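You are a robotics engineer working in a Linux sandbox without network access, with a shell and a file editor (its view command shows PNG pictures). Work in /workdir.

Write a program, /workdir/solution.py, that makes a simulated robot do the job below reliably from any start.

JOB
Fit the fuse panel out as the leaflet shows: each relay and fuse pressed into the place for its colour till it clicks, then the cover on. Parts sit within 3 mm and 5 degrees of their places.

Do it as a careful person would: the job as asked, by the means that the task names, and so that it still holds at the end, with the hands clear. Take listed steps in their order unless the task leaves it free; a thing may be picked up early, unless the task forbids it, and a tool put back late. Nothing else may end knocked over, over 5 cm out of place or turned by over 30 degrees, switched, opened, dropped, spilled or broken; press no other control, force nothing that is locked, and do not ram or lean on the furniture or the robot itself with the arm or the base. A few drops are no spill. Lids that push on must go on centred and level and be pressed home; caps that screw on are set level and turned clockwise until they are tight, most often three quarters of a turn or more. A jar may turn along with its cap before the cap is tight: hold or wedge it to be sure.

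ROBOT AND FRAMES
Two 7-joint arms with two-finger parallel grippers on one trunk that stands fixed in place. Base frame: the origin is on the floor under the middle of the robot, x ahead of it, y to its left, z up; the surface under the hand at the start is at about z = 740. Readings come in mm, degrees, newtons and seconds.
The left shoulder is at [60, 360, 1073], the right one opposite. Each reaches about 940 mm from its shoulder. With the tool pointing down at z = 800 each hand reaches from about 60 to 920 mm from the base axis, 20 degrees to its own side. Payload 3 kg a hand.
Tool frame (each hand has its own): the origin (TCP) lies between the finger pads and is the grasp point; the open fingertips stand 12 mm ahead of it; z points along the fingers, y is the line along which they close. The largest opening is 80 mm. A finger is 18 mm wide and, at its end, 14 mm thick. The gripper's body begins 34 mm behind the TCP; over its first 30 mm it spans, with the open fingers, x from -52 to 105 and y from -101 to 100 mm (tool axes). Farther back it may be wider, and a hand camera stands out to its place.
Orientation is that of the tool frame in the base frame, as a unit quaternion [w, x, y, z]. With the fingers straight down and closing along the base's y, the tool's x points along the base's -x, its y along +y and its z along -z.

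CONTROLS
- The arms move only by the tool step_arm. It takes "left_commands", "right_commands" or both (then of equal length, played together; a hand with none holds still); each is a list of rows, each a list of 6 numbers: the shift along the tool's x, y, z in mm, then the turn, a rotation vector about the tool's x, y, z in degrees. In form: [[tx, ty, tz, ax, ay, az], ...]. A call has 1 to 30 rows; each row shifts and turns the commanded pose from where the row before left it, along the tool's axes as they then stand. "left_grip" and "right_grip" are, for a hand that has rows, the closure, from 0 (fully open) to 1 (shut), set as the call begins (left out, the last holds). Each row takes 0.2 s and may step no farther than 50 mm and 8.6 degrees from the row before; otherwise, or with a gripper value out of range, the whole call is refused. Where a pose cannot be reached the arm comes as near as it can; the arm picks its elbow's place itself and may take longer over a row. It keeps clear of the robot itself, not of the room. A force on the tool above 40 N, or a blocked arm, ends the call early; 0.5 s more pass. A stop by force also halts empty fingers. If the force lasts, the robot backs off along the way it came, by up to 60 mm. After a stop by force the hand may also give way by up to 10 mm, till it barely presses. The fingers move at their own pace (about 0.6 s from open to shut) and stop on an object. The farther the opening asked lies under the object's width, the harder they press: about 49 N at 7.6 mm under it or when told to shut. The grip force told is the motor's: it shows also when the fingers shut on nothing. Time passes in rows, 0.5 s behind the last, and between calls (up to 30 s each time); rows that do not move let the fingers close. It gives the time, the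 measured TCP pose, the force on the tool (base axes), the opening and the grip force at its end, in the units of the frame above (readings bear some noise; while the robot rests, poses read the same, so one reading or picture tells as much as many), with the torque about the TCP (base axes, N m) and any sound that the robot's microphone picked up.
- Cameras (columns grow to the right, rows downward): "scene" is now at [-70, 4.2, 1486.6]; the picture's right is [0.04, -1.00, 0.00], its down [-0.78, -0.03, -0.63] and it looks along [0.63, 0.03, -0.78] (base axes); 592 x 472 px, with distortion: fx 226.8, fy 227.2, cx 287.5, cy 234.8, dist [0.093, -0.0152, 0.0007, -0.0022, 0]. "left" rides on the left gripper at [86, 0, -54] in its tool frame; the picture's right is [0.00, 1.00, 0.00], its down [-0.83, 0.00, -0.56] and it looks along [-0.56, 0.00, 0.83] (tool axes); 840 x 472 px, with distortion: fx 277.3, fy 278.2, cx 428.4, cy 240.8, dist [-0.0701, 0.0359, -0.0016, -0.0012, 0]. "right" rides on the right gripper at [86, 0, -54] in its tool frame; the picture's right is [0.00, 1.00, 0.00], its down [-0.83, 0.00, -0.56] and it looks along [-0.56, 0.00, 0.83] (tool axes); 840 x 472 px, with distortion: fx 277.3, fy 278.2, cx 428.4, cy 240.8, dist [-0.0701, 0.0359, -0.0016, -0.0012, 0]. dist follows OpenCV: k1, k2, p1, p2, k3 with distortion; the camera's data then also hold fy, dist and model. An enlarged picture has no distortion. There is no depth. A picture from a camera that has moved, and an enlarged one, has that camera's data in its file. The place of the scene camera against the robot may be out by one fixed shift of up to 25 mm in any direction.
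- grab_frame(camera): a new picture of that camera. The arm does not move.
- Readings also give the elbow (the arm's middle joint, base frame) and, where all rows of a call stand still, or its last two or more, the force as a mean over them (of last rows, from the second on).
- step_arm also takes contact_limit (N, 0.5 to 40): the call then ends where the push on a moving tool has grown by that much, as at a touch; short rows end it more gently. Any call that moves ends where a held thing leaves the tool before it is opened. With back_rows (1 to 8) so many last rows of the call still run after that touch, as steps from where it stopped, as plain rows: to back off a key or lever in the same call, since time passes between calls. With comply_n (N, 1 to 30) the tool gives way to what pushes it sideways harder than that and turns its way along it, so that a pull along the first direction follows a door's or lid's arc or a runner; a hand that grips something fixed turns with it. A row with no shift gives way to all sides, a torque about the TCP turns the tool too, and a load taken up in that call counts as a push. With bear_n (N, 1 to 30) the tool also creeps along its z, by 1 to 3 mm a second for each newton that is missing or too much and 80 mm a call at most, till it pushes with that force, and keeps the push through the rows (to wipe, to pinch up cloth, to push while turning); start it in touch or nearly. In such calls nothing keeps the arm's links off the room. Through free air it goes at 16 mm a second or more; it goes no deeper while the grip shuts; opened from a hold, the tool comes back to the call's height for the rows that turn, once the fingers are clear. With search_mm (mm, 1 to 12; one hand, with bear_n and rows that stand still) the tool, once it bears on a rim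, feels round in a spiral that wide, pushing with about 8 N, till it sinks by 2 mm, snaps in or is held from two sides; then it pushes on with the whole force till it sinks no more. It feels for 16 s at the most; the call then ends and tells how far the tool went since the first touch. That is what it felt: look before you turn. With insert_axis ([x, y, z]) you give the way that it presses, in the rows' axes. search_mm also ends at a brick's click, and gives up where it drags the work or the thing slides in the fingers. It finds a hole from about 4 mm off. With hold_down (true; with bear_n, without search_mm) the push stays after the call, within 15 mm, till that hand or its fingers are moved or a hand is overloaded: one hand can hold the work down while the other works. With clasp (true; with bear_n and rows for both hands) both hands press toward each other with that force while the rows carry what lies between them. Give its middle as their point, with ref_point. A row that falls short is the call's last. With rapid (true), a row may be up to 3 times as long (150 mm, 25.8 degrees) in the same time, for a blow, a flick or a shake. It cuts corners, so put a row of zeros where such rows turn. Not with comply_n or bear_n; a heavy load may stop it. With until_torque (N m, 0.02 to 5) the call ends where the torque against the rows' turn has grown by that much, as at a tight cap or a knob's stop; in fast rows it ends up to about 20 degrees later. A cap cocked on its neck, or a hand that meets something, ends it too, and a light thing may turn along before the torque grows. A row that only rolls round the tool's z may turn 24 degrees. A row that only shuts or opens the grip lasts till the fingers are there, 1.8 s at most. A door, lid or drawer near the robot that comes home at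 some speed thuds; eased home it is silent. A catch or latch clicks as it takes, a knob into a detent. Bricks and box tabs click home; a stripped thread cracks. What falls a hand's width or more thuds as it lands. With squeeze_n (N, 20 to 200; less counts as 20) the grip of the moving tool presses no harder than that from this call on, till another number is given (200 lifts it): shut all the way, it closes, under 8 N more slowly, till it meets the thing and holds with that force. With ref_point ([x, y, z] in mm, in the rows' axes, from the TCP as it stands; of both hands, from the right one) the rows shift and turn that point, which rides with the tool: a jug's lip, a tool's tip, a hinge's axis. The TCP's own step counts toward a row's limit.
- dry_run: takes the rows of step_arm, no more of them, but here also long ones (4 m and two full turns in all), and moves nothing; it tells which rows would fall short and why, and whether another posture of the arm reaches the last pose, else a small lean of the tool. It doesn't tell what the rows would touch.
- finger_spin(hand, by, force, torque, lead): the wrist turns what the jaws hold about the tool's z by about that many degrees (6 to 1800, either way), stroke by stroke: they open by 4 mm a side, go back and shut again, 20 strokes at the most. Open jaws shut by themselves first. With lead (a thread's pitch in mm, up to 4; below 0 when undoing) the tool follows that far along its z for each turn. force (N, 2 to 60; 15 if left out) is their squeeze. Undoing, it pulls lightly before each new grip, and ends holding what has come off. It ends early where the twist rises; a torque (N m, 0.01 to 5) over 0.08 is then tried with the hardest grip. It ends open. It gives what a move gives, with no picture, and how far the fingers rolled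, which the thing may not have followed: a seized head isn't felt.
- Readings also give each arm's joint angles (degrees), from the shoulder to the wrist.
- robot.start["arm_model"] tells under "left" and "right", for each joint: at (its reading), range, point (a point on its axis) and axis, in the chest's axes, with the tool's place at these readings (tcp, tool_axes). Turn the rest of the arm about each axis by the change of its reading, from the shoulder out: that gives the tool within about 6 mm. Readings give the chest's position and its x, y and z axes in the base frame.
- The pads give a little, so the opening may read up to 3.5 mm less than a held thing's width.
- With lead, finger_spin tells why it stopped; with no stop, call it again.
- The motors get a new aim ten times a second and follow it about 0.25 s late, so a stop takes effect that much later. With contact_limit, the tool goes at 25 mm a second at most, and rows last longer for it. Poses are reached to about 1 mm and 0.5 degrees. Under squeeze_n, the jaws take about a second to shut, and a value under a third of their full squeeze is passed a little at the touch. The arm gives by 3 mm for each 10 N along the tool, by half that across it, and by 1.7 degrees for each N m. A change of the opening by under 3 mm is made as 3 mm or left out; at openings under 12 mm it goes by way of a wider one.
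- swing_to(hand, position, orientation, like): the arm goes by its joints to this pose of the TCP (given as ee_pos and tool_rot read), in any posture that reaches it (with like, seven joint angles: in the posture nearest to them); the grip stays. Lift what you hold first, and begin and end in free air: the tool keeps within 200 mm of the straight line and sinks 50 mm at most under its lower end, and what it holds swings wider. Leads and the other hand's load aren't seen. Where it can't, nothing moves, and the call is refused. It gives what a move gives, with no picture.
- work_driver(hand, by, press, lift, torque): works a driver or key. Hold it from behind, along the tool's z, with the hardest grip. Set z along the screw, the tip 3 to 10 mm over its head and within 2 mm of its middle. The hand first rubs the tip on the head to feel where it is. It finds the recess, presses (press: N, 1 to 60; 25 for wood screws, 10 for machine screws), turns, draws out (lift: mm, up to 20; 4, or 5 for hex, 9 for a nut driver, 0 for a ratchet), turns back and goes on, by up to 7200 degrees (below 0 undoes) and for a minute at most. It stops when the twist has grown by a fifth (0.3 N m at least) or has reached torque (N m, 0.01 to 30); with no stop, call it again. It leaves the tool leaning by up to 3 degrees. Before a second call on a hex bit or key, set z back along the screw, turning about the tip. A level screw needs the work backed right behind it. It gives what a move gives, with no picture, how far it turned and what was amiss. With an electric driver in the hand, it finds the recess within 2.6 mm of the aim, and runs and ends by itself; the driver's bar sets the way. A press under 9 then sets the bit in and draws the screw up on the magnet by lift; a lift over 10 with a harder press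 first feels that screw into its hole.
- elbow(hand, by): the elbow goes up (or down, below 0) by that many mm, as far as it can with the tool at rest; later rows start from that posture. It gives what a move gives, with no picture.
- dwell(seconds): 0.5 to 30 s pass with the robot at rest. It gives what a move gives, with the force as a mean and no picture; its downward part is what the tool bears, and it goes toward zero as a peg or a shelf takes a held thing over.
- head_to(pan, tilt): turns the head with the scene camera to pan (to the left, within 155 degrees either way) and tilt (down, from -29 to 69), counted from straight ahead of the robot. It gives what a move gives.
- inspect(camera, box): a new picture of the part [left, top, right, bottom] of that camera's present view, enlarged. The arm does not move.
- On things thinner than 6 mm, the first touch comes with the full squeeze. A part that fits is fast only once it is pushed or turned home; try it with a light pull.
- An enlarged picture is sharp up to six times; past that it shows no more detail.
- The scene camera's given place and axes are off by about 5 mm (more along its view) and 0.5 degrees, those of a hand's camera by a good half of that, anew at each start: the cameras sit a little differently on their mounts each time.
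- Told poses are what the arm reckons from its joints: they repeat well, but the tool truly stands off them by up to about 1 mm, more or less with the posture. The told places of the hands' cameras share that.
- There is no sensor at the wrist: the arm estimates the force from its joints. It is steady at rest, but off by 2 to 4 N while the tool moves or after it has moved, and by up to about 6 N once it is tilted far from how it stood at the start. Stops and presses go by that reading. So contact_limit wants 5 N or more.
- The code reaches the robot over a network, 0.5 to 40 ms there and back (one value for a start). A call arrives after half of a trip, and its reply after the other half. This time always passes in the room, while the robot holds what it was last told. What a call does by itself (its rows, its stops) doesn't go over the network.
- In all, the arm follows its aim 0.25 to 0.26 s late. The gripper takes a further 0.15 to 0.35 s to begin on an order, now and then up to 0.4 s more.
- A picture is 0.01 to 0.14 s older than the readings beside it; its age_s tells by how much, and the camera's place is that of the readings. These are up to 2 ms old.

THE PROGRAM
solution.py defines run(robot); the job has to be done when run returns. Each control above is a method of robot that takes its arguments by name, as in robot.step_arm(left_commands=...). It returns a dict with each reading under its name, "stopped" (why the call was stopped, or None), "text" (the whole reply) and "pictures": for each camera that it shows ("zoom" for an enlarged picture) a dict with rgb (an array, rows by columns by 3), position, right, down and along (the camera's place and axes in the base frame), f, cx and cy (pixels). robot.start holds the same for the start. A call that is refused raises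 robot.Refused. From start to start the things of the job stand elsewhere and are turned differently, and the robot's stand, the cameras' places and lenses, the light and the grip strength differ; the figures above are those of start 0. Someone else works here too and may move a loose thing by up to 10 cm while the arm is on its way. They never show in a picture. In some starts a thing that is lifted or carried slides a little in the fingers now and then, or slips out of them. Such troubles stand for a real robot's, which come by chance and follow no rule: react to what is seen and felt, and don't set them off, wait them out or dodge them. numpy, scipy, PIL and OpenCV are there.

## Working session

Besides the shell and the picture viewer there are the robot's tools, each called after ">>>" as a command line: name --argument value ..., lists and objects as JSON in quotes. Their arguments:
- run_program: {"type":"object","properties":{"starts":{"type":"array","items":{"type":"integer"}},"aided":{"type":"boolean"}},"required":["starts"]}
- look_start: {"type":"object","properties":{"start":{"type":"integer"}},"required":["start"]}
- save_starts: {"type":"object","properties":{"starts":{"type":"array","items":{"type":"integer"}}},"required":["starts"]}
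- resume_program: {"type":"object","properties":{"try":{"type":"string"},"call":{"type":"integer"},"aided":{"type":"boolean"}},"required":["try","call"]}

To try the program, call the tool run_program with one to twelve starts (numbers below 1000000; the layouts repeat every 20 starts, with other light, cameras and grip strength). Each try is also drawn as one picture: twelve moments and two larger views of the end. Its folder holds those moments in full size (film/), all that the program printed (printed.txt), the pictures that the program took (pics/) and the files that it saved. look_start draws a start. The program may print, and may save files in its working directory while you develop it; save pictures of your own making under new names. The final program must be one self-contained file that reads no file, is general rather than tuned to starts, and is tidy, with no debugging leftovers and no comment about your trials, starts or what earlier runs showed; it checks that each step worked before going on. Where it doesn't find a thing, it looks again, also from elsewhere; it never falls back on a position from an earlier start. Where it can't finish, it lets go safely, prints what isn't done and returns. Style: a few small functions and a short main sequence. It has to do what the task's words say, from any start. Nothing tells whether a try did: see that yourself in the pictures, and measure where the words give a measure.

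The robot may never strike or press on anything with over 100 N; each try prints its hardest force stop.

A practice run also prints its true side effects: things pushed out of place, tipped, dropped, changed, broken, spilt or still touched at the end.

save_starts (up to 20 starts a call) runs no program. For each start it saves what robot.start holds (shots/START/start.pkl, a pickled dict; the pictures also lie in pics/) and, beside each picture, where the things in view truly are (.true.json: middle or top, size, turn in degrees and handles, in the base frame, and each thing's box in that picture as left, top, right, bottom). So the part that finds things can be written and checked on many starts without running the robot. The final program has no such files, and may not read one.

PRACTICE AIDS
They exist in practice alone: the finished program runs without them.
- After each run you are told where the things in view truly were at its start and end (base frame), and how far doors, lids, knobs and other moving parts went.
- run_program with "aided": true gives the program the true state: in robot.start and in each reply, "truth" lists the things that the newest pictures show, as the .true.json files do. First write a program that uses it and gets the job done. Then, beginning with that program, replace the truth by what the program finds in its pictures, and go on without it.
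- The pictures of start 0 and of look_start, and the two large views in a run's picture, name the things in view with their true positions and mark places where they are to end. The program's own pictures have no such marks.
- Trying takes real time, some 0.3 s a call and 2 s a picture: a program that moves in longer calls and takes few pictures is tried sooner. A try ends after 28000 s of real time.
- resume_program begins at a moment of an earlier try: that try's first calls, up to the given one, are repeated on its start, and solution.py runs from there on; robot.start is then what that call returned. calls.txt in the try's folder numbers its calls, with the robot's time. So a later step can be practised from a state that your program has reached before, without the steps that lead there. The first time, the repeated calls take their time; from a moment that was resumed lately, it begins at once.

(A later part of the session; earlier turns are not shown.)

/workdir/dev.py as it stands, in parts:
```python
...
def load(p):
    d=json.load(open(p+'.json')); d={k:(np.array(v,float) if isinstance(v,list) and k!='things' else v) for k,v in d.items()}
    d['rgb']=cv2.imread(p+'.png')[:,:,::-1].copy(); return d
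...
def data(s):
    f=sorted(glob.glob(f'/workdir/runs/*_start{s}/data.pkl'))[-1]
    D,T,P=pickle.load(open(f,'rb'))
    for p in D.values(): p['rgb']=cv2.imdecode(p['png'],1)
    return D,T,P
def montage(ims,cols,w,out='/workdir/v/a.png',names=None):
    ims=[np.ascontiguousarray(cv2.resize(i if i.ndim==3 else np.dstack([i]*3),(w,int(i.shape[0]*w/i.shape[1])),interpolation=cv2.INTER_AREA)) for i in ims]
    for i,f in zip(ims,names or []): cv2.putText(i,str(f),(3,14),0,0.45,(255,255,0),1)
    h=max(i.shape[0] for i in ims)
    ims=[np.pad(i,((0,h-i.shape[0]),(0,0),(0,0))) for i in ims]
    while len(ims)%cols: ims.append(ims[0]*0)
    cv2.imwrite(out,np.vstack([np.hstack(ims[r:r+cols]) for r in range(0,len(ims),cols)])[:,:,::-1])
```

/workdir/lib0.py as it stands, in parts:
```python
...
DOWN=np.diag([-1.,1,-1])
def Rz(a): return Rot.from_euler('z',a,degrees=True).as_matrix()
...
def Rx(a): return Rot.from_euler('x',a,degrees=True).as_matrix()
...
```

>>> run_program --starts '[13,14,15,16,17,18,19]' --aided true

```text
start 13: the program ran to its end; ended at 66 s after 51 calls; force stops 0; side effects: none; picture: runs/008_start13/film.png
truly, at the start (base frame, mm): fuse panel cover middle [777.0, -424.0, 768.0], turned 12.0 degrees; green blade fuse middle [790.0, -23.0, 744.0], turned 143.0 degrees; red blade fuse middle [444.0, 125.0, 744.0], turned -114.0 degrees; yellow blade fuse middle [490.0, 209.0, 744.0], turned -36.0 degrees; blue blade fuse middle [673.0, 455.0, 744.0], turned 77.0 degrees; yellow blade fuse middle [641.0, 83.0, 748.0], turned 81.0 degrees; orange blade fuse middle [743.0, -108.0, 744.0], turned -24.0 degrees; green blade fuse middle [718.0, 294.0, 744.0], turned 141.0 degrees; white plug-in relay middle [800.0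, -177.0, 751.0], turned -49.0 degrees; purple plug-in relay middle [426.0, -444.0, 751.0], turned -5.0 degrees; purple plug-in relay middle [447.0, -215.0, 751.0], turned 86.0 degrees; teal plug-in relay middle [759.0, -255.0, 751.0], turned 103.0 degrees; relay strip middle [585.0, -335.0, 749.0], turned -90.0 degrees; fuse strip middle [615.0, 255.0, 749.0], turned -90.0 degrees
truly, at the end (base frame, mm): fuse panel cover middle [777.0, -424.0, 768.0], turned 12.0 degrees; green blade fuse middle [790.0, -23.0, 744.0], turned 143.0 degrees; red blade fuse middle [444.0, 125.0, 744.0], turned -114.0 degrees; yellow blade fuse middle [490.0, 209.0, 744.0], turned -36.0 degrees; blue blade fuse middle [673.0, 455.0, 744.0], turned 77.0 degrees; yellow blade fuse middle [641.0, 83.0, 748.0], turned 81.0 degrees; orange blade fuse middle [743.0, -108.0, 744.0], turned -24.0 degrees; green blade fuse middle [718.0, 294.0, 744.0], turned 141.0 degrees; white plug-in relay middle [800.0, -177.0, 751.0], turned -49.0 degrees; purple plug-in relay middle [426.0, -444.0, 751.0], turned -5.0 degrees; purple plug-in relay middle [447.0, -215.0, 751.0], turned 86.0 degrees; teal plug-in relay middle [759.0, -255.0, 751.0], turned 103.0 degrees; relay strip middle [585.0, -335.0, 749.0], turned -90.0 degrees; fuse strip middle [615.0, 255.0, 749.0], turned -90.0 degrees
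[625. -50. 776.] 15 True

start 14: the program ran to its end; ended at 62 s after 48 calls; force stops 0; side effects: none; picture: runs/008_start14/film.png
truly, at the start (base frame, mm): fuse panel cover middle [714.0, -238.0, 768.0], turned 95.0 degrees; green blade fuse middle [691.0, 241.0, 744.0], turned -22.0 degrees; red blade fuse middle [491.0, 549.0, 744.0], turned 117.0 degrees; yellow blade fuse middle [649.0, 110.0, 744.0], turned -94.0 degrees; blue blade fuse middle [360.0, 209.0, 744.0], turned 108.0 degrees; yellow blade fuse middle [467.0, 328.0, 744.0], turned 120.0 degrees; orange blade fuse middle [710.0, 36.0, 744.0], turned 107.0 degrees; green blade fuse middle [442.0, 49.0, 744.0], turned -88.0 degrees; white plug-in relay middle [658.0, -35.0, 751.0], turned 173.0 degrees; purple plug-in relay middle [571.0, -320.0, 751.0], turned -65.0 degrees; purple plug-in relay middle [412.0, 140.0, 751.0], turned 48.0 degrees; teal plug-in relay middle [704.0, 138.0, 751.0], turned 140.0 degrees; relay strip middle [535.0, -185.0, 749.0], turned -90.0 degrees; fuse strip middle [565.0, 405.0, 749.0], turned -90.0 degrees; leaflet middle [856.0, 140.0, 873.0], turned -87.0 degrees
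truly, at the end (base frame, mm): fuse panel cover middle [714.0, -238.0, 768.0], turned 95.0 degrees; green blade fuse middle [691.0, 241.0, 744.0], turned -22.0 degrees; red blade fuse middle [491.0, 549.0, 744.0], turned 117.0 degrees; yellow blade fuse middle [649.0, 110.0, 744.0], turned -94.0 degrees; blue blade fuse middle [360.0, 209.0, 744.0], turned 108.0 degrees; yellow blade fuse middle [467.0, 328.0, 744.0], turned 120.0 degrees; orange blade fuse middle [710.0, 36.0, 744.0], turned 107.0 degrees; green blade fuse middle [442.0, 49.0, 744.0], turned -88.0 degrees; white plug-in relay middle [658.0, -35.0, 751.0], turned 173.0 degrees; purple plug-in relay middle [571.0, -320.0, 751.0], turned -65.0 degrees; purple plug-in relay middle [412.0, 140.0, 751.0], turned 48.0 degrees; teal plug-in relay middle [704.0, 138.0, 751.0], turned 140.0 degrees; fuse strip middle [565.0, 405.0, 749.0], turned -90.0 degrees; relay strip middle [535.0, -185.0, 749.0], turned -90.0 degrees
[575. 100. 776.] 15 True

start 15: the program ran to its end; ended at 61 s after 48 calls; force stops 0; side effects: none; picture: runs/008_start15/film.png
truly, at the start (base frame, mm): fuse panel cover middle [863.0, -382.0, 768.0], turned 24.0 degrees; green blade fuse middle [771.0, 256.0, 744.0], turned 98.0 degrees; red blade fuse middle [598.0, 109.0, 744.0], turned 171.0 degrees; yellow blade fuse middle [780.0, -50.0, 744.0], turned 108.0 degrees; blue blade fuse middle [527.0, 179.0, 744.0], turned -121.0 degrees; yellow blade fuse middle [435.0, 11.0, 744.0], turned -105.0 degrees; orange blade fuse middle [587.0, 418.0, 744.0], turned 161.0 degrees; green blade fuse middle [545.0, 281.0, 744.0], turned -46.0 degrees; white plug-in relay middle [494.0, -426.0, 751.0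], turned -113.0 degrees; purple plug-in relay middle [508.0, -109.0, 751.0], turned -153.0 degrees; purple plug-in relay middle [581.0, -472.0, 751.0], turned 5.0 degrees; teal plug-in relay middle [422.0, -227.0, 751.0], turned 22.0 degrees; relay strip middle [635.0, -335.0, 749.0], turned -90.0 degrees; fuse strip middle [665.0, 255.0, 749.0], turned -90.0 degrees
truly, at the end (base frame, mm): fuse panel cover middle [863.0, -382.0, 768.0], turned 24.0 degrees; green blade fuse middle [771.0, 256.0, 744.0], turned 98.0 degrees; red blade fuse middle [598.0, 109.0, 744.0], turned 171.0 degrees; yellow blade fuse middle [780.0, -50.0, 744.0], turned 108.0 degrees; blue blade fuse middle [527.0, 179.0, 744.0], turned -121.0 degrees; yellow blade fuse middle [435.0, 11.0, 744.0], turned -105.0 degrees; orange blade fuse middle [587.0, 418.0, 744.0], turned 161.0 degrees; green blade fuse middle [545.0, 281.0, 744.0], turned -46.0 degrees; white plug-in relay middle [494.0, -426.0, 751.0], turned -113.0 degrees; purple plug-in relay middle [508.0, -109.0, 751.0], turned -153.0 degrees; purple plug-in relay middle [581.0, -472.0, 751.0], turned 5.0 degrees; teal plug-in relay middle [422.0, -227.0, 751.0], turned 22.0 degrees; relay strip middle [635.0, -335.0, 749.0], turned -90.0 degrees; fuse strip middle [665.0, 255.0, 749.0], turned -90.0 degrees
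[675. -50. 776.] 15 False

start 16: the program ran to its end; ended at 59 s after 48 calls; force stops 0; side effects: none; picture: runs/008_start16/film.png
truly, at the start (base frame, mm): fuse panel cover middle [727.0, -343.0, 768.0], turned -113.0 degrees; green blade fuse middle [492.0, 16.0, 744.0], turned 100.0 degrees; red blade fuse middle [427.0, 97.0, 744.0], turned 30.0 degrees; yellow blade fuse middle [486.0, 149.0, 744.0], turned 37.0 degrees; blue blade fuse middle [441.0, -79.0, 744.0], turned 116.0 degrees; yellow blade fuse middle [617.0, 435.0, 744.0], turned 173.0 degrees; orange blade fuse middle [678.0, 303.0, 744.0], turned -46.0 degrees; green blade fuse middle [650.0, 225.0, 744.0], turned -142.0 degrees; white plug-in relay middle [586.0, -287.0, 751.0], turned -178.0 degrees; purple plug-in relay middle [457.0, -172.0, 751.0], turned 15.0 degrees; purple plug-in relay middle [679.0, 30.0, 751.0], turned -179.0 degrees; teal plug-in relay middle [416.0, -429.0, 751.0], turned 78.0 degrees; fuse strip middle [565.0, 255.0, 749.0], turned -90.0 degrees; relay strip middle [535.0, -335.0, 749.0], turned -90.0 degrees; leaflet middle [840.0, 41.0, 873.0], turned -89.0 degrees
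truly, at the end (base frame, mm): fuse panel cover middle [727.0, -343.0, 768.0], turned -113.0 degrees; green blade fuse middle [492.0, 16.0, 744.0], turned 100.0 degrees; red blade fuse middle [427.0, 97.0, 744.0], turned 30.0 degrees; yellow blade fuse middle [486.0, 149.0, 744.0], turned 37.0 degrees; blue blade fuse middle [441.0, -79.0, 744.0], turned 116.0 degrees; yellow blade fuse middle [617.0, 435.0, 744.0], turned 173.0 degrees; orange blade fuse middle [678.0, 303.0, 744.0], turned -46.0 degrees; green blade fuse middle [650.0, 225.0, 744.0], turned -142.0 degrees; white plug-in relay middle [586.0, -287.0, 751.0], turned -178.0 degrees; purple plug-in relay middle [457.0, -172.0, 751.0], turned 15.0 degrees; purple plug-in relay middle [679.0, 30.0, 751.0], turned -179.0 degrees; teal plug-in relay middle [416.0, -429.0, 751.0], turned 78.0 degrees; relay strip middle [535.0, -335.0, 749.0], turned -90.0 degrees; fuse strip middle [565.0, 255.0, 749.0], turned -90.0 degrees
[575. -50. 776.] 15 True

start 17: the program ran to its end; ended at 58 s after 48 calls; force stops 0; side effects: none; picture: runs/008_start17/film.png
truly, at the start (base frame, mm): fuse panel cover middle [728.0, -393.0, 768.0], turned -86.0 degrees; green blade fuse middle [467.0, 71.0, 744.0], turned -150.0 degrees; red blade fuse middle [750.0, -47.0, 744.0], turned -93.0 degrees; yellow blade fuse middle [763.0, -112.0, 744.0], turned 174.0 degrees; blue blade fuse middle [477.0, -1.0, 744.0], turned -160.0 degrees; yellow blade fuse middle [709.0, 107.0, 744.0], turned 85.0 degrees; orange blade fuse middle [673.0, 381.0, 744.0], turned 50.0 degrees; green blade fuse middle [797.0, 200.0, 744.0], turned -142.0 degrees; white plug-in relay middle [631.0, -428.0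, 751.0], turned -105.0 degrees; purple plug-in relay middle [483.0, -513.0, 751.0], turned -107.0 degrees; purple plug-in relay middle [754.0, -183.0, 751.0], turned 117.0 degrees; teal plug-in relay middle [471.0, -78.0, 751.0], turned -52.0 degrees; relay strip middle [585.0, -385.0, 749.0], turned -90.0 degrees; fuse strip middle [615.0, 205.0, 749.0], turned -90.0 degrees
truly, at the end (base frame, mm): fuse panel cover middle [728.0, -393.0, 768.0], turned -86.0 degrees; green blade fuse middle [467.0, 71.0, 744.0], turned -150.0 degrees; red blade fuse middle [750.0, -47.0, 744.0], turned -93.0 degrees; yellow blade fuse middle [763.0, -112.0, 744.0], turned 174.0 degrees; blue blade fuse middle [477.0, -1.0, 744.0], turned -160.0 degrees; yellow blade fuse middle [709.0, 107.0, 744.0], turned 85.0 degrees; orange blade fuse middle [673.0, 381.0, 744.0], turned 50.0 degrees; green blade fuse middle [797.0, 200.0, 744.0], turned -142.0 degrees; white plug-in relay middle [631.0, -428.0, 751.0], turned -105.0 degrees; purple plug-in relay middle [483.0, -513.0, 751.0], turned -107.0 degrees; purple plug-in relay middle [754.0, -183.0, 751.0], turned 117.0 degrees; teal plug-in relay middle [471.0, -78.0, 751.0], turned -52.0 degrees; relay strip middle [585.0, -385.0, 749.0], turned -90.0 degrees; fuse strip middle [615.0, 205.0, 749.0], turned -90.0 degrees
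[ 625. -100.  776.] 15 True

start 18: the program ran to its end; ended at 57 s after 48 calls; force stops 0; side effects: none; picture: runs/008_start18/film.png
truly, at the start (base frame, mm): fuse panel cover middle [811.0, -332.0, 768.0], turned -84.0 degrees; green blade fuse middle [814.0, 336.0, 744.0], turned 142.0 degrees; red blade fuse middle [706.0, 443.0, 744.0], turned 86.0 degrees; yellow blade fuse middle [547.0, 17.0, 744.0], turned 162.0 degrees; blue blade fuse middle [637.0, 31.0, 744.0], turned -14.0 degrees; yellow blade fuse middle [735.0, 117.0, 744.0], turned 104.0 degrees; orange blade fuse middle [881.0, 208.0, 744.0], turned -126.0 degrees; green blade fuse middle [607.0, 123.0, 744.0], turned -45.0 degrees; white plug-in relay middle [599.0, -324.0, 751.0], turned -74.0 degrees; purple plug-in relay middle [597.0, -169.0, 751.0], turned -47.0 degrees; purple plug-in relay middle [613.0, -387.0, 751.0], turned 104.0 degrees; teal plug-in relay middle [588.0, -74.0, 751.0], turned 81.0 degrees; relay strip middle [685.0, -335.0, 749.0], turned -90.0 degrees; fuse strip middle [715.0, 255.0, 749.0], turned -90.0 degrees
truly, at the end (base frame, mm): fuse panel cover middle [811.0, -332.0, 768.0], turned -84.0 degrees; green blade fuse middle [814.0, 336.0, 744.0], turned 142.0 degrees; red blade fuse middle [706.0, 443.0, 744.0], turned 86.0 degrees; yellow blade fuse middle [547.0, 17.0, 744.0], turned 162.0 degrees; blue blade fuse middle [637.0, 31.0, 744.0], turned -14.0 degrees; yellow blade fuse middle [735.0, 117.0, 744.0], turned 104.0 degrees; orange blade fuse middle [881.0, 208.0, 744.0], turned -126.0 degrees; green blade fuse middle [607.0, 123.0, 744.0], turned -45.0 degrees; white plug-in relay middle [599.0, -324.0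, 751.0], turned -74.0 degrees; purple plug-in relay middle [597.0, -169.0, 751.0], turned -47.0 degrees; purple plug-in relay middle [613.0, -387.0, 751.0], turned 104.0 degrees; teal plug-in relay middle [588.0, -74.0, 751.0], turned 81.0 degrees; relay strip middle [685.0, -335.0, 749.0], turned -90.0 degrees
[725. -50. 776.] 15 False

start 19: the program ran to its end; ended at 60 s after 48 calls; force stops 0; side effects: none; picture: runs/008_start19/film.png
truly, at the start (base frame, mm): fuse panel cover middle [881.0, -333.0, 768.0], turned -94.0 degrees; green blade fuse middle [806.0, 144.0, 744.0], turned -30.0 degrees; red blade fuse middle [593.0, 309.0, 744.0], turned -165.0 degrees; yellow blade fuse middle [719.0, 323.0, 744.0], turned -171.0 degrees; blue blade fuse middle [798.0, 228.0, 744.0], turned -146.0 degrees; yellow blade fuse middle [647.0, 464.0, 744.0], turned 28.0 degrees; orange blade fuse middle [560.0, 154.0, 744.0], turned -20.0 degrees; green blade fuse middle [651.0, 381.0, 744.0], turned 161.0 degrees; white plug-in relay middle [591.0, 7.0, 751.0], turned 135.0 degrees; purple plug-in relay middle [740.0, -143.0, 751.0], turned -30.0 degrees; purple plug-in relay middle [835.0, -131.0, 751.0], turned -53.0 degrees; teal plug-in relay middle [480.0, -88.0, 751.0], turned -144.0 degrees; relay strip middle [685.0, -235.0, 749.0], turned -90.0 degrees; fuse strip middle [766.0, 395.0, 749.0], turned -86.0 degrees
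truly, at the end (base frame, mm): fuse panel cover middle [881.0, -333.0, 768.0], turned -94.0 degrees; green blade fuse middle [806.0, 144.0, 744.0], turned -30.0 degrees; red blade fuse middle [593.0, 309.0, 744.0], turned -165.0 degrees; yellow blade fuse middle [719.0, 323.0, 744.0], turned -171.0 degrees; blue blade fuse middle [798.0, 228.0, 744.0], turned -146.0 degrees; yellow blade fuse middle [647.0, 464.0, 744.0], turned 28.0 degrees; orange blade fuse middle [560.0, 154.0, 744.0], turned -20.0 degrees; green blade fuse middle [651.0, 381.0, 744.0], turned 161.0 degrees; white plug-in relay middle [591.0, 7.0, 751.0], turned 135.0 degrees; purple plug-in relay middle [740.0, -143.0, 751.0], turned -30.0 degrees; purple plug-in relay middle [835.0, -131.0, 751.0], turned -53.0 degrees; teal plug-in relay middle [480.0, -88.0, 751.0], turned -144.0 degrees
[725.  50. 776.] 15 True
```

```bash
cd /workdir
python3 -c "
from dev import *
ims=[];n=[]
for s in (5,6,7,9,11,13):
    D,T,P=data(s); ims.append(D['odd0']['rgb']); n.append(s)
montage(ims,3,500,names=n)"
```

```text
(no output)
```

View /workdir/v/a.png

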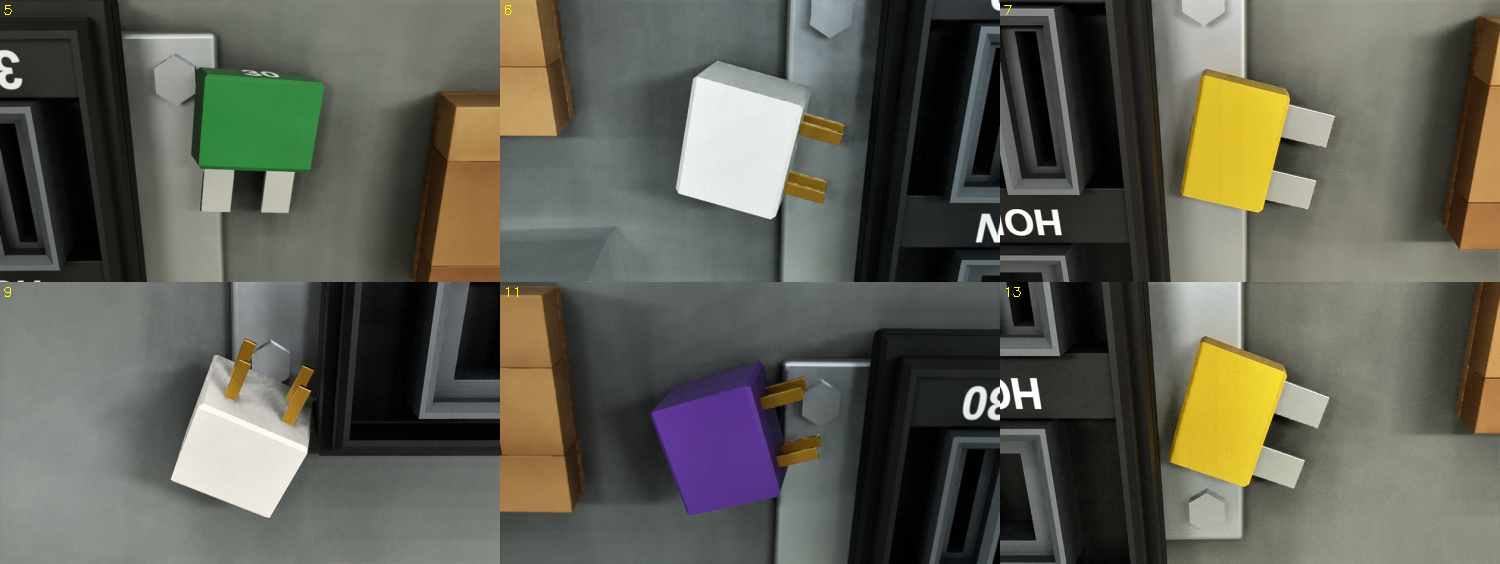

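```bash
cd /workdir; mkdir -p src; cat > src/a_geom.py <<'EOF'
import itertools

import cv2
import numpy as np
from scipy.spatial.transform import Rotation

X, Y, Z = np.eye(3)


# ---------------------------------------------------------------- poses

def shift(*xyz):
    pose = np.eye(4)
    pose[:3, 3] = np.ravel(xyz)
    return pose


def turn(degrees):
    """The pose that turns by a rotation vector."""
    pose = np.eye(4)
    pose[:3, :3] = Rotation.from_rotvec(np.array(degrees, float), degrees=True).as_matrix()
    return pose


def rotation_of(pose):
    return Rotation.from_matrix(pose[:3, :3]).as_rotvec(degrees=True)


def apply(pose, points):
    return np.asarray(points, float) @ pose[:3, :3].T + pose[:3, 3]


def nudge(pose, step):
    """The pose shifted by step[:3] and turned about its own origin by step[3:], in base axes."""
    return shift(pose[:3, 3] + step[:3]) @ turn(step[3:]) @ shift(-pose[:3, 3]) @ pose


def apart(a, b):
    """Distance and angle between two poses."""
    return np.linalg.norm(a[:3, 3] - b[:3, 3]), np.linalg.norm(rotation_of(inv(a) @ b))


def heading(vector):
    return np.degrees(np.arctan2(vector[1], vector[0]))


inv = np.linalg.inv


# ---------------------------------------------------------------- shapes

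def box(size, centre=(0, 0, 0)):
    """A box as its lowest and highest corner."""
    return np.array(centre, float) + np.outer([-0.5, 0.5], size)


def corners(block):
    return np.array(list(itertools.product(*np.transpose(block))))


def box_edges(block):
    points = corners(block)
    return [(a, b) for a, b in itertools.combinations(points, 2) if np.count_nonzero(a != b) == 1]


def outline(block, spacing):
    """Points along the edges of a box."""
    return np.vstack([np.linspace(a, b, int(np.linalg.norm(b - a) / spacing) + 2) for a, b in box_edges(block)])


class Shape:
    """Straight edges to look for in pictures, and the solid boxes that may hide them.

    With lit_side, each edge runs so that its brighter side lies to the left in the picture.
    """

    def __init__(self, edges, solids, spacing, lit_side=False):
        points, directions = [], []
        for a, b in np.array(edges, float):
            length = np.linalg.norm(b - a)
            count = int(round(length / spacing))
            points += [a + (b - a) * (i + 1) / (count + 1) for i in range(count)]
            directions += [(b - a) / length] * count
        self.points, self.directions = np.array(points), np.array(directions)
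        self.solids, self.lit_side = np.array(solids, float).reshape(-1, 2, 3), lit_side


def hidden(points, eye, solids):
    """Which points the solids hide from the eye."""
    rays = (eye - points)[:, None] + 1e-9
    near, far = ((solids[:, i] + inset - points[:, None]) / rays for i, inset in enumerate((0.15, -0.15)))
    enter, leave = np.minimum(near, far).max(2), np.maximum(near, far).min(2)
    return ((leave > np.maximum(enter, 0)) & (enter < 1)).any(1)


# ---------------------------------------------------------------- pictures

class View:
    """An enlarged picture with its camera's place, and the things known to stand in front of it."""

    def __init__(self, picture, correction=(0, 0, 0), screens=()):
        self.rgb = cv2.GaussianBlur(picture['rgb'].astype(np.float32), (0, 0), 0.9)
        self.eye = np.array(picture['position']) + correction
        self.axes = np.array([picture['right'], picture['down'], picture['along']])
        self.f, self.centre = picture['f'], np.array([picture['cx'], picture['cy']])
        self.size = np.array(self.rgb.shape[1::-1])
        self.screens = list(screens)

    def project(self, points):
        local = (points - self.eye) @ self.axes.T
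        return local[..., :2] / np.maximum(local[..., 2:], 1) * self.f + self.centre

    def at_height(self, pixels, z):
        flat = (np.asarray(pixels, float) - self.centre) / self.f
        rays = flat @ self.axes[:2] + self.axes[2]
        return self.eye + rays * (z - self.eye[2]) / np.minimum(rays[..., 2:], -1e-3)

    def scale(self, point):
        """Pixels per mm at a point."""
        return self.f / max((point - self.eye) @ self.axes[2], 1)

    def shows(self, points, margin=3):
        pixels = self.project(points)
        seen = np.all((pixels > margin) & (pixels < self.size - margin), axis=1)
        for pose, solids in self.screens:
            back = inv(pose)
            seen &= ~hidden(apply(back, points), apply(back, self.eye), solids)
        return seen

    def sample(self, pixels):
        return cv2.remap(self.rgb, pixels.astype(np.float32), None, cv2.INTER_LINEAR, borderMode=cv2.BORDER_REPLICATE)


def find_edges(view, shape, pose, reach):
    """Looks across each visible model edge, up to reach mm away, for the edge in the picture.

    Returns the model points, their normals in the picture, the pixel offsets and the edges' contrasts.
    """
    points = apply(pose, shape.points)
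    seen = view.shows(points) & ~hidden(shape.points, apply(inv(pose), view.eye), shape.solids)
    if not seen.any():
        return np.zeros((0, 3)), np.zeros((0, 2)), np.zeros(0), np.zeros(0)
    points = points[seen]
    pixels = view.project(points)
    along = view.project(points + shape.directions[seen] @ pose[:3, :3].T) - pixels
    along /= np.linalg.norm(along, axis=1, keepdims=True) + 1e-9
    normals = along[:, ::-1] * [1, -1]
    half = int(np.clip(reach * view.scale(pose[:3, 3]), 2, 40))
    steps = np.arange(-half - 2, half + 3)
    lines = pixels[:, None] + steps[:, None] * normals[:, None]
    profile = sum(view.sample(lines + side * along[:, None]) for side in (-1.5, 0, 1.5)) / 3
    change = profile[:, 2:] - profile[:, :-2]
    contrast = np.maximum(change.mean(2), 0) if shape.lit_side else np.sqrt((change ** 2).mean(2))
    inner = contrast[:, 1:-1]
    peaks = inner * (inner >= contrast[:, :-2]) * (inner >= contrast[:, 2:])
    best = np.argmax(np.sqrt(peaks) * np.exp(-(steps[2:-2] / half) ** 2 / 1.5), axis=1)
    before, peak, after = (contrast[np.arange(len(best)), best + i] for i in range(3))
    offsets = best - half + np.clip((before - after) / (2 * (before - 2 * peak + after) - 1e-6), -0.5, 0.5)
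    return points, normals, offsets, peaks[np.arange(len(best)), best]


def fit(views, shape, pose, freedom, reaches, faint=8.0):
    """Moves a shape from a guessed pose till its edges lie on those in the views.

    freedom tells how far the guess may be off in x, y, z (mm) and about them (degrees).
    Returns the pose and the share of its edges that the views confirm.
    """
    guess, freedom = pose, np.array(freedom, float)
    for reach in reaches:
        slopes, misses, weights = [], [], []
        for view in views:
            points, normals, offsets, contrast = find_edges(view, shape, pose, reach)
            arms = np.radians(points - pose[:3, 3])
            moves = [axis + 0 * arms for axis in np.eye(3)] + [np.cross(axis, arms) for axis in np.eye(3)]
            pixels = view.project(points)
            slopes.append(np.transpose([((view.project(points + m) - pixels) * normals).sum(1) for m in moves]))
            misses.append(offsets)
            weights.append(np.clip(contrast / faint - 0.4, 0, 1))
        slopes, misses, weights = np.vstack(slopes) * freedom, np.concatenate(misses), np.concatenate(weights)
        if len(misses) < 12:
            return pose, 0.0
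        tolerance = max(0.35 * reach * views[0].scale(pose[:3, 3]), 0.8)
        drift = np.r_[pose[:3, 3] - guess[:3, 3], rotation_of(pose @ inv(guess))] / np.maximum(freedom, 1e-6)
        drift[freedom == 0] = 0
        step = np.zeros(6)
        for _ in range(5):
            trust = weights / (1 + ((misses - slopes @ step) / tolerance) ** 2) ** 2
            weighted = slopes.T * trust / (3 * tolerance ** 2)
            step = np.linalg.solve(weighted @ slopes + np.eye(6), weighted @ misses - drift)
        pose = nudge(pose, step * freedom)
    return pose, float(np.mean(weights * np.exp(-((misses - slopes @ step) / (1.5 * tolerance)) ** 2)))
EOF
cat > calib_panel.py <<'EOF'
from dev import *
import sys; sys.path.insert(0,'src')
from a_geom import *
from scipy.optimize import least_squares
def rect(cx,cy,sx,sy,z=0):
    c=[(cx-sx/2,cy-sy/2,z),(cx+sx/2,cy-sy/2,z),(cx+sx/2,cy+sy/2,z),(cx-sx/2,cy+sy/2,z)]
    return [(c[i],c[(i+1)%4]) for i in range(4)]
def panel(g):
    fx,fp,fsx,fsy,rx,rp,rsx,rsy,dz=g
    e=[]
    for i in range(7): e+=rect(fx,(3-i)*fp,fsx,fsy)
    for i in range(4): e+=rect(rx,(1.5-i)*rp,rsx,rsy,dz)
    return e
def draw(view,shape,pose,col=(255,0,255),im=None):
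    im=view.rgb.astype(np.uint8).copy() if im is None else im
    p,n,o,c=find_edges(view,shape,pose,1)
    for u in view.project(p): cv2.circle(im,(int(round(u[0])),int(round(u[1]))),1,col,-1)
    return im
G=[-24,29,36.2,16,26,50,35.4,29.4,0]
if __name__=='__main__':
    S=Shape(panel(G),[],4,True)
    ims=[]
    for s in (0,3):
        D,T,P=data(s)
        for h in ('left','right'):
            for i in range(5):
                v=View(D[f'{h}_p{i}'])
                p,sc=fit([v],S,shift(P),[6,6,6,1,1,2],[6,4,3,2,1,1,.7])
                print(s,h,i,p[:3,3]-P,rotation_of(p),round(sc,2))
                if s==0 and h=='left': ims.append(draw(v,S,p))
    montage(ims[:2],2,840)
EOF
python3 calib_panel.py
```

```text
0 left 0 [ 1.76  0.68 -0.06] [-0.13 -0.11 -0.25] 0.97
0 left 1 [ 1.2   0.89 -0.07] [-0.16  0.26 -0.17] 0.97
0 left 2 [ 0.7  -0.85 -0.14] [ 0.04  0.05 -0.24] 0.97
0 left 3 [ 3.62  1.01 -0.26] [-0.07  0.2  -0.21] 0.97
0 left 4 [ 3.88 -0.57  0.28] [ 0.13  0.3  -0.25] 0.98
0 right 0 [ 3.61 -1.63 -1.95] [-0.13  0.12 -0.06] 0.97
0 right 1 [ 2.49 -1.66 -2.33] [-0.11  0.34  0.02] 0.97
0 right 2 [ 1.65 -1.01 -2.  ] [ 0.08  0.38 -0.03] 0.98
0 right 3 [ 4.3   0.4  -1.85] [-0.02 -0.1  -0.11] 0.98
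0 right 4 [ 3.8   0.86 -2.38] [ 0.07 -0.    0.  ] 0.98
3 left 0 [-1.32  1.18  2.98] [ 0.18 -0.09 -0.07] 0.63
3 left 1 [3.97 0.52 1.72] [ 0.08  0.21 -0.07] 0.96
3 left 2 [0.86 1.34 3.26] [0.44 0.08 0.03] 0.97
3 left 3 [ 4.33 -1.49  3.35] [-0.09 -0.03 -0.07] 0.97
3 left 4 [ 2.41 -3.66  2.61] [-0.09  0.21 -0.08] 0.97
3 right 0 [ 3.1  -1.17 -5.11] [-0.33 -0.09  0.1 ] 0.97
3 right 1 [ 0.52 -1.76 -5.54] [-0.33  0.22  0.25] 0.96
3 right 2 [ 0.99 -1.62 -5.16] [-0.25  0.42  0.09] 0.97
3 right 3 [ 3.08  0.46 -5.38] [ 0.04 -0.21  0.05] 0.97
3 right 4 [ 3.12 -0.3  -5.1 ] [0.21 0.08 0.2 ] 0.96
```

```bash
cd /workdir; cat > calib2.py <<'EOF'
from calib_panel import *
S=Shape(panel(G),[],4,True)
def pts(g):
    # same sample counts as S
    out=[]
    for (a,b),(a0,b0) in zip(np.array(panel(g),float),np.array(panel(G),float)):
        n=int(round(np.linalg.norm(b0-a0)/4)); out+=[a+(b-a)*(i+1)/(n+1) for i in range(n)]
    return np.array(out)
OBS={}
for s in range(20):
    D,T,P=data(s)
    for h in ('left','right'):
        for i in range(5):
            d=D[f'{h}_p{i}']; v=View(d)
            p,sc=max((fit([v],S,shift(P+[2+dx,0,dz]),[6,6,6,1,1,2],[4,3,2,1,1,.7]) for dx in (-3,0,3) for dz in (-4,0,4)),key=lambda t:t[1])
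            q,n,o,c=find_edges(v,S,p,.7)
            loc=apply(inv(p),q); idx=np.argmin(((loc[:,None]-S.points)**2).sum(2),1)
            tgt=((v.project(q))*n).sum(1)+o; ok=(c>8)&(abs(o)<2)
            v.rgb=None
            OBS[s,h,i]=dict(v=v,p=p,idx=idx[ok],n=n[ok],t=tgt[ok],tool=d['tool'],P=P,sc=sc)
print('min score',min(o['sc'] for o in OBS.values()))
def res(o,p,X): return (o['v'].project(apply(p,X[o['idx']]))*o['n']).sum(1)-o['t']
g=np.array(G,float)
keys=list(OBS)[::3]
for it in range(3):
    # gauss-newton on geometry with poses eliminated; fuse x and pitch fixed as gauge
    free=[2,3,4,5,6,7,8]; A=0;bb=0; X0=pts(g); dX=[pts(g+np.eye(9)[k]*.1) for k in free]
    for k in keys:
        o=OBS[k]; r=res(o,o['p'],X0)
        Jp=np.array([(res(o,nudge(o['p'],np.eye(6)[j]*.1),X0)-r)/.1 for j in range(6)]).T
        Jg=np.array([(res(o,o['p'],x)-r)/.1 for x in dX]).T
        Q=np.eye(len(r))-Jp@np.linalg.pinv(Jp); A=A+Jg.T@Q@Jg; bb=bb+Jg.T@Q@r
    g[free]-=np.linalg.solve(A,bb); print(g)
X0=pts(g)
for o in OBS.values():
    x=least_squares(lambda x:res(o,nudge(o['p'],x),X0),np.zeros(6),loss='soft_l1',f_scale=.4); o['p']=nudge(o['p'],x.x); o['rms']=np.sqrt(np.mean(x.fun**2))
print('rms',np.mean([o['rms'] for o in OBS.values()]))
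def toolT(t):
    M=np.eye(4); M[:3,:3]=t[1]; M[:3,3]=t[0]; return M
CAL={}
for s in range(20):
    for h in ('left','right'):
        os_=[OBS[s,h,i] for i in range(5)]
        def f(x):
            E=shift(np.array([86,0,-54.])+x[:3])@turn(x[3:6])@shift(-86,0,54); Pp=shift(os_[0]['P']+x[6:9])@turn([0,0,x[9]]); r=[]
            for o in os_:
                M=toolT(o['tool']); d=inv(Pp)@M@E@inv(M)@o['p']; r+=list(d[:3,3])+list(rotation_of(d)*3)
            return r
        x=least_squares(f,np.zeros(10)); CAL[s,h]=x.x
        r=np.reshape(x.fun,(5,6))
        if s<6: print(s,h,x.x[:3],x.x[3:6],'panel',x.x[6:],'res',r[:,:3].std().round(2),(r[:,3:].std()/3).round(2))
C=np.array(list(CAL.values())); print('mean',C.mean(0),'\nstd',C.std(0))
m=[]
for o in OBS.values():
    M=toolT(o['tool']); m.append(np.r_[apply(inv(M),o['v'].eye),(o['v'].axes@M[:3,:3])[2]])
print('mount',np.mean(m,0),np.std(m,0))
pickle.dump(CAL,open('cal.pkl','wb'))
EOF
time python3 calib2.py
```

```text
min score 0.3316991017053045
[-24.    29.    36.35  16.04  25.97  49.96  35.25  29.22   0.08]
[-24.    29.    36.35  16.04  25.97  49.96  35.25  29.22   0.08]
[-24.    29.    36.35  16.04  25.97  49.96  35.25  29.22   0.08]
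rms 0.13705102305998382
0 left [-0.95 -1.89 -0.51] [-0.1   0.04 -0.1 ] panel [ 2.33 -0.55  0.28 -0.15] res 0.18 0.06
0 right [ 1.06  0.81 -1.57] [-0.19 -0.06 -0.06] panel [ 2.64  0.03 -0.33 -0.02] res 0.13 0.06
1 left [-3.13  0.23  3.86] [-0.33  0.23  0.37] panel [ 2.02  0.76  0.   -0.15] res 0.27 0.06
1 right [-0.16  1.29  0.28] [-0.02  0.11 -0.38] panel [ 2.72  0.88 -0.54  0.24] res 0.49 0.14
2 left [ 5.73 -1.99 -5.44] [0.02 0.13 0.93] panel [ 1.7  -0.37  0.7  -0.55] res 0.17 0.06
2 right [ 4.08  0.31 -1.69] [ 0.08  0.34 -0.09] panel [ 1.99 -0.14 -0.52 -0.04] res 0.15 0.07
3 left [ 0.97 -1.42  1.51] [ 0.15  0.18 -0.09] panel [ 1.94 -0.83  1.45  0.07] res 0.21 0.1
3 right [ 0.8  -0.11 -4.66] [-0.32  0.12 -0.19] panel [ 1.67 -0.21 -0.69  0.27] res 0.17 0.04
4 left [ 4.96 -0.79 -3.06] [-0.28  0.1   0.28] panel [ 1.57  0.37  0.18 -0.18] res 0.17 0.11
4 right [-4.54  3.25  3.54] [ 0.13  0.03 -0.18] panel [ 2.06  0.47 -0.27  0.07] res 0.23 0.08
5 left [-0.41 -0.22  2.76] [-0.26 -0.01  0.05] panel [ 1.66 -0.27  0.39  0.01] res 0.19 0.05
5 right [-0.78  0.59 -2.46] [0.04 0.12 0.24] panel [ 1.3  -0.03 -0.04 -0.14] res 0.11 0.05
mean [ 0.1   0.12  0.4  -0.04  0.11  0.1   1.94 -0.14  0.1  -0.17] 
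std [2.38 1.9  2.63 0.18 0.15 0.59 0.54 0.57 0.77 0.59]
mount [ 86.28  -0.02 -54.21  -0.56  -0.     0.83] [0.43 0.44 0.42 0.   0.   0.  ]
real	0m14.495s
user	0m14.592s
sys	0m0.100s
```

```bash
cd /workdir; python3 -c "
from dev import *
D,T,P=data(0); v=D['right_f30']; im=v['rgb'][100:400,100:400]
im=cv2.resize((255*(im/255.)**.6).astype(np.uint8),None,fx=3,fy=3,interpolation=cv2.INTER_CUBIC)
v=D['right_f80']; im2=v['rgb'][160:360,60:260]
im2=cv2.resize((255*(im2/255.)**.6).astype(np.uint8),None,fx=4.5,fy=4.5,interpolation=cv2.INTER_CUBIC)
cv2.imwrite('v/a.png',np.hstack([im,im2])[:,:,::-1])"
```

```text
(no output)
```

View /workdir/v/a.png

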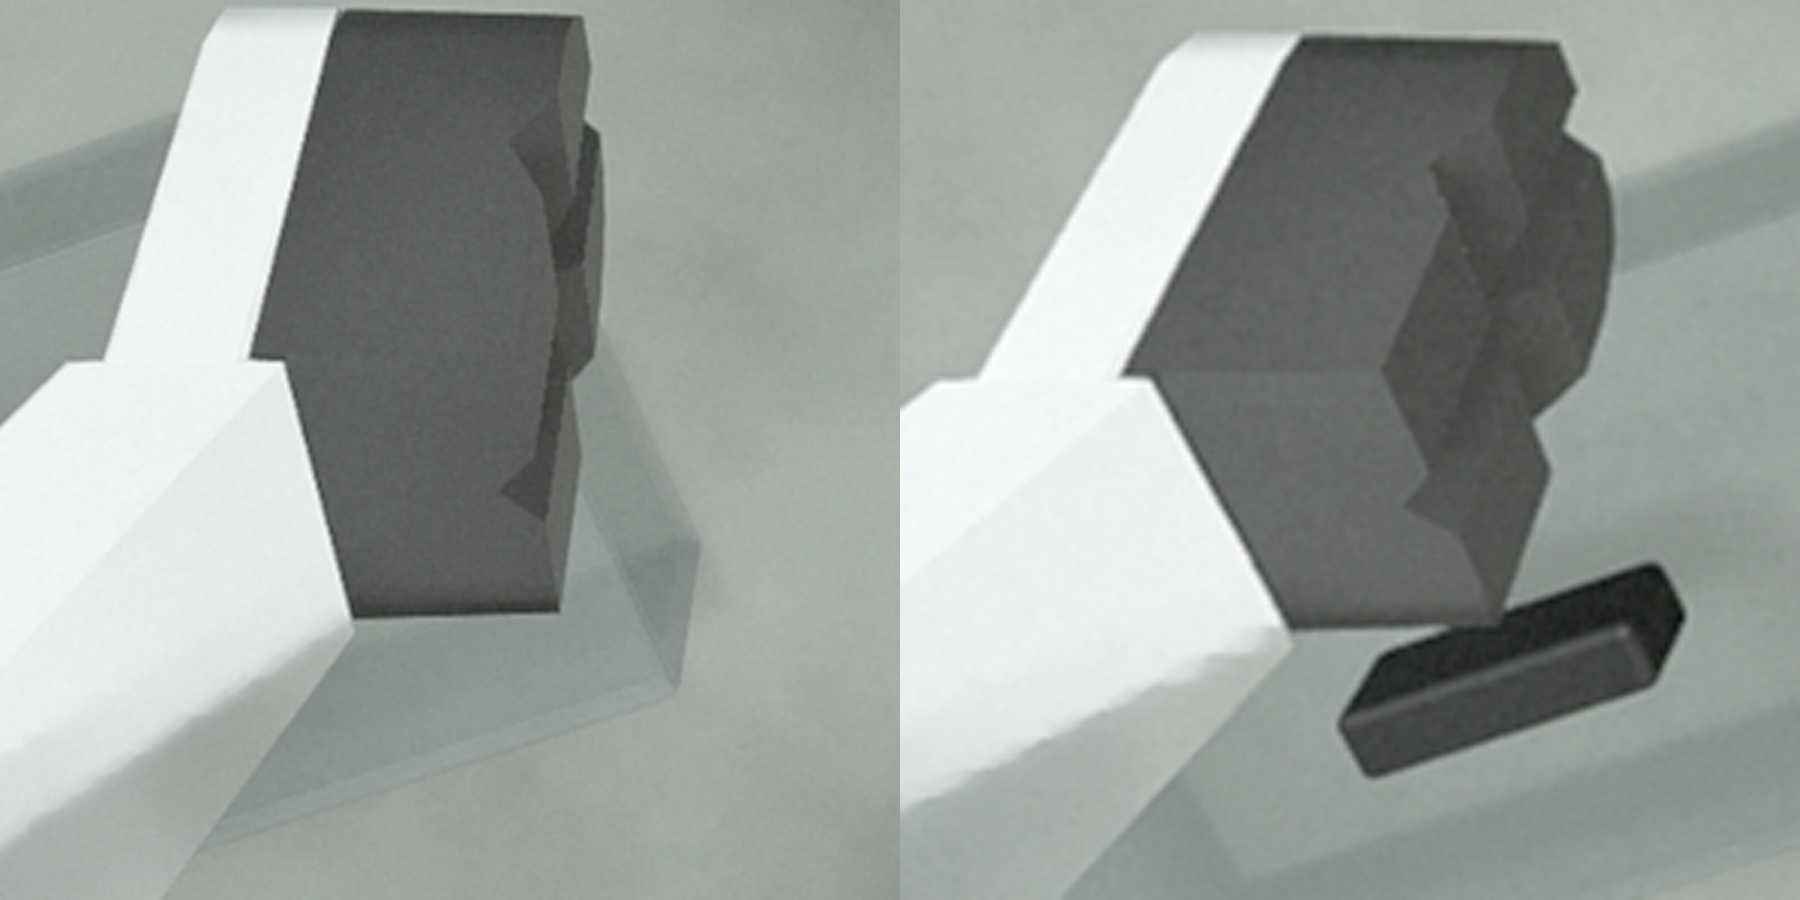

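```bash
cd /workdir; cat > calib3.py <<'EOF'
from calib_panel import *
from scipy.optimize import least_squares
CAL=pickle.load(open('cal.pkl','rb'))
def toolT(t):
    M=np.eye(4); M[:3,:3]=t[1]; M[:3,3]=t[0]; return M
def calview(d,s):
    """view expressed in the tool frame, with calibrated mount"""
    x=CAL[s,d['hand']]; M=toolT(d['tool']); v=View(d)
    E=shift(np.array([86,0,-54.])+x[:3])@turn(x[3:6])@shift(-86,0,54)
    raw=apply(inv(M),v.eye)
    v.eye=apply(E,np.array([86,0,-54.])); v.axes=v.axes@M[:3,:3]@E[:3,:3].T
    return v,raw
if __name__=='__main__':
    D,T,P=data(0)
    a,_=calview(D['right_f30'],0); b,_=calview(D['right_f80'],0)
    A=np.array([(335,12),(250,355),(285,365),(352,612),(345,10),(580,16),(355,617),(558,611)])/3+100
    B=np.array([(1300,37),(1122,375),(1150,380),(1290,628),(1305,35),(1558,42),(1295,630),(1500,625)]); B=(B-[900,0])/4.5+[60,160]
    ga,gb=D['right_f30']['gap'],D['right_f80']['gap']
    E=[]
    for p,q in zip(A,B):
        x=least_squares(lambda x:np.r_[a.project(x-[0,ga/2,0])-p,b.project(x-[0,gb/2,0])-q],[0,-5,0.]); print(x.x,np.abs(x.fun).max()); E.append(x.x)
    E=np.array(E).reshape(4,2,3)
    for s in (0,1,2):
        D,T,P=data(s)
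        print([np.round(calview(D[k],s)[1],1).tolist() for k in D if k.startswith('left')])
    def fingers(E,gap):
        e=E-[0,gap/2,0]; return np.concatenate([e,e*[1,-1,1]])
    obs=[]
    for s in range(20):
        D,T,P=data(s)
        for h in ('left','right'):
            for k in ('f30','f80'):
                d=D[f'{h}_{k}']; v,_=calview(d,s); S=Shape(fingers(E,d['gap']),[],1.5)
                p,sc=fit([v],S,np.eye(4),[2,2,2,0,0,0],[2,1,.6,.5])
                q,n,o,c=find_edges(v,S,p,.5); loc=apply(inv(p),q); idx=np.argmin(((loc[:,None]-S.points)**2).sum(2),1)
                ok=(c>15); obs.append((v,d['gap'],idx[ok],n[ok],((v.project(q)*n).sum(1)+o)[ok],sc)); v.rgb=None
    print('scores',np.round(np.sort([o[-1] for o in obs])[:10],2))
    cnt=[int(round(np.linalg.norm(b-a)/1.5)) for a,b in fingers(E,0)]
    def pts(e,gap): return np.array([a+(b-a)*(i+1)/(n+1) for (a,b),n in zip(fingers(e,gap),cnt) for i in range(n)])
    def f(x):
        e=E+x.reshape(4,2,3)
        return np.concatenate([(v.project(pts(e,g)[i])*n).sum(1)-t for v,g,i,n,t,_ in obs]+[x*8])
    x=least_squares(f,np.zeros(24),loss='soft_l1',f_scale=2); E2=E+x.x.reshape(4,2,3); print(np.round(E2,2).tolist(),np.sqrt(np.mean(x.fun**2)))
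    pickle.dump(E2,open('finger.pkl','wb'))
EOF
time python3 calib3.py
```

```text
[ 6.73 -9.93 11.13] 0.7363949147483879
[ 7.53 -9.53 -4.78] 0.5270500148042458
[ 7.99 -8.07 -5.41] 1.273674778939153
[-9.44 -8.24 -5.02] 0.32359550519169034
[ 7.43 -9.32 10.65] 0.7437243159459683
[ 4.13 -0.33 13.03] 0.531379987994228
[-9.9  -8.2  -4.94] 0.7738445213663567
[-10.63  -0.32  -4.36] 0.5964311722361799
[[85.9, 0.1, -54.8], [85.9, 0.1, -54.8], [85.9, 0.1, -54.8], [85.8, -0.0, -54.7], [85.8, -0.0, -54.4], [86.0, -0.1, -54.6], [85.8, -0.9, -54.5], [85.8, 0.5, -54.4], [86.5, 0.6, -54.4]]
[[86.6, 0.9, -54.1], [86.6, 0.9, -54.1], [86.6, 0.9, -54.1], [86.6, 0.5, -54.5], [86.7, 0.7, -54.5], [86.7, 0.6, -54.2], [85.8, 0.3, -54.9], [87.2, -0.1, -54.5], [87.0, -0.6, -54.5]]
[[86.7, 0.6, -54.3], [86.7, 0.5, -54.2], [86.7, 0.5, -54.2], [87.0, 0.1, -54.4], [86.7, 0.4, -54.4], [86.9, 0.4, -54.3], [86.3, 0.5, -54.4], [86.4, -0.6, -54.7], [86.2, -0.7, -54.6]]
scores [0.53 0.53 0.63 0.66 0.7  0.73 0.74 0.75 0.79 0.82]
[[[7.54, -9.85, 22.79], [7.63, -9.83, 11.16]], [[-34.98, -8.48, -4.65], [-40.42, -8.37, -4.95]], [[7.41, -9.23, 10.78], [4.19, -0.2, 13.16]], [[-10.02, -8.17, -4.93], [-10.74, -0.3, -4.34]]] 6.792923974460784
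real	0m9.950s
user	0m11.582s
sys	0m0.116s
```

```bash
cd /workdir; python3 - <<'EOF'
import re
s=open('calib2.py').read()
s=s.replace("CAL={}\n","""CAL={}
import os
MOUNT=shift(86,0,-54); MOUNT[:3,:3]=np.array([[0,1,0],[-0.8267,0,-0.5626],[-0.5626,0,0.8267]]).T
ax=[]
for o in OBS.values():
    Cm=np.eye(4); Cm[:3,:3]=o['v'].axes.T; Cm[:3,3]=o['v'].eye
    ax.append(rotation_of(inv(toolT(o['tool'])@MOUNT)@Cm))
    if os.environ.get('OWN'): o['p']=toolT(o['tool'])@MOUNT@inv(Cm)@o['p']
print('axes diff',np.mean(ax,0),np.std(ax,0))
RS=[]
""").replace("if s<6: print","RS.append([r[:,:3].std(),r[:,3:].std()/3,*x.x[6:]])\n        if s<0: print")
s+="RS=np.array(RS); print('median res',np.median(RS[:,:2],0),'panel mad',np.median(abs(RS[:,2:]-np.median(RS[:,2:],0)),0)*1.48,np.median(RS[:,2:],0))\n"
open('calib2.py','w').write(s)
EOF
OWN=1 python3 calib2.py | tail -5;  python3 calib2.py | tail -5
```

```text
axes diff [ 0.02 -0.   -0.  ] [0.07 0.07 0.07]
mean [ 0.31  0.1   0.22 -0.04  0.13  0.08  2.07 -0.11  0.07 -0.16] 
std [2.37 1.94 2.62 0.18 0.15 0.6  0.36 0.38 0.72 0.58]
mount [ 86.28  -0.02 -54.21  -0.56  -0.     0.83] [0.43 0.44 0.42 0.   0.   0.  ]
median res [0.15 0.07] panel mad [0.24 0.36 0.54 0.17] [ 2.09 -0.09  0.11 -0.1 ]
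axes diff [ 0.02 -0.   -0.  ] [0.07 0.07 0.07]
mean [ 0.1   0.12  0.4  -0.04  0.11  0.1   1.94 -0.14  0.1  -0.17] 
std [2.38 1.9  2.63 0.18 0.15 0.59 0.54 0.57 0.77 0.59]
mount [ 86.28  -0.02 -54.21  -0.56  -0.     0.83] [0.43 0.44 0.42 0.   0.   0.  ]
median res [0.17 0.06] panel mad [0.52 0.55 0.61 0.14] [ 2.01 -0.16  0.18 -0.09]
```

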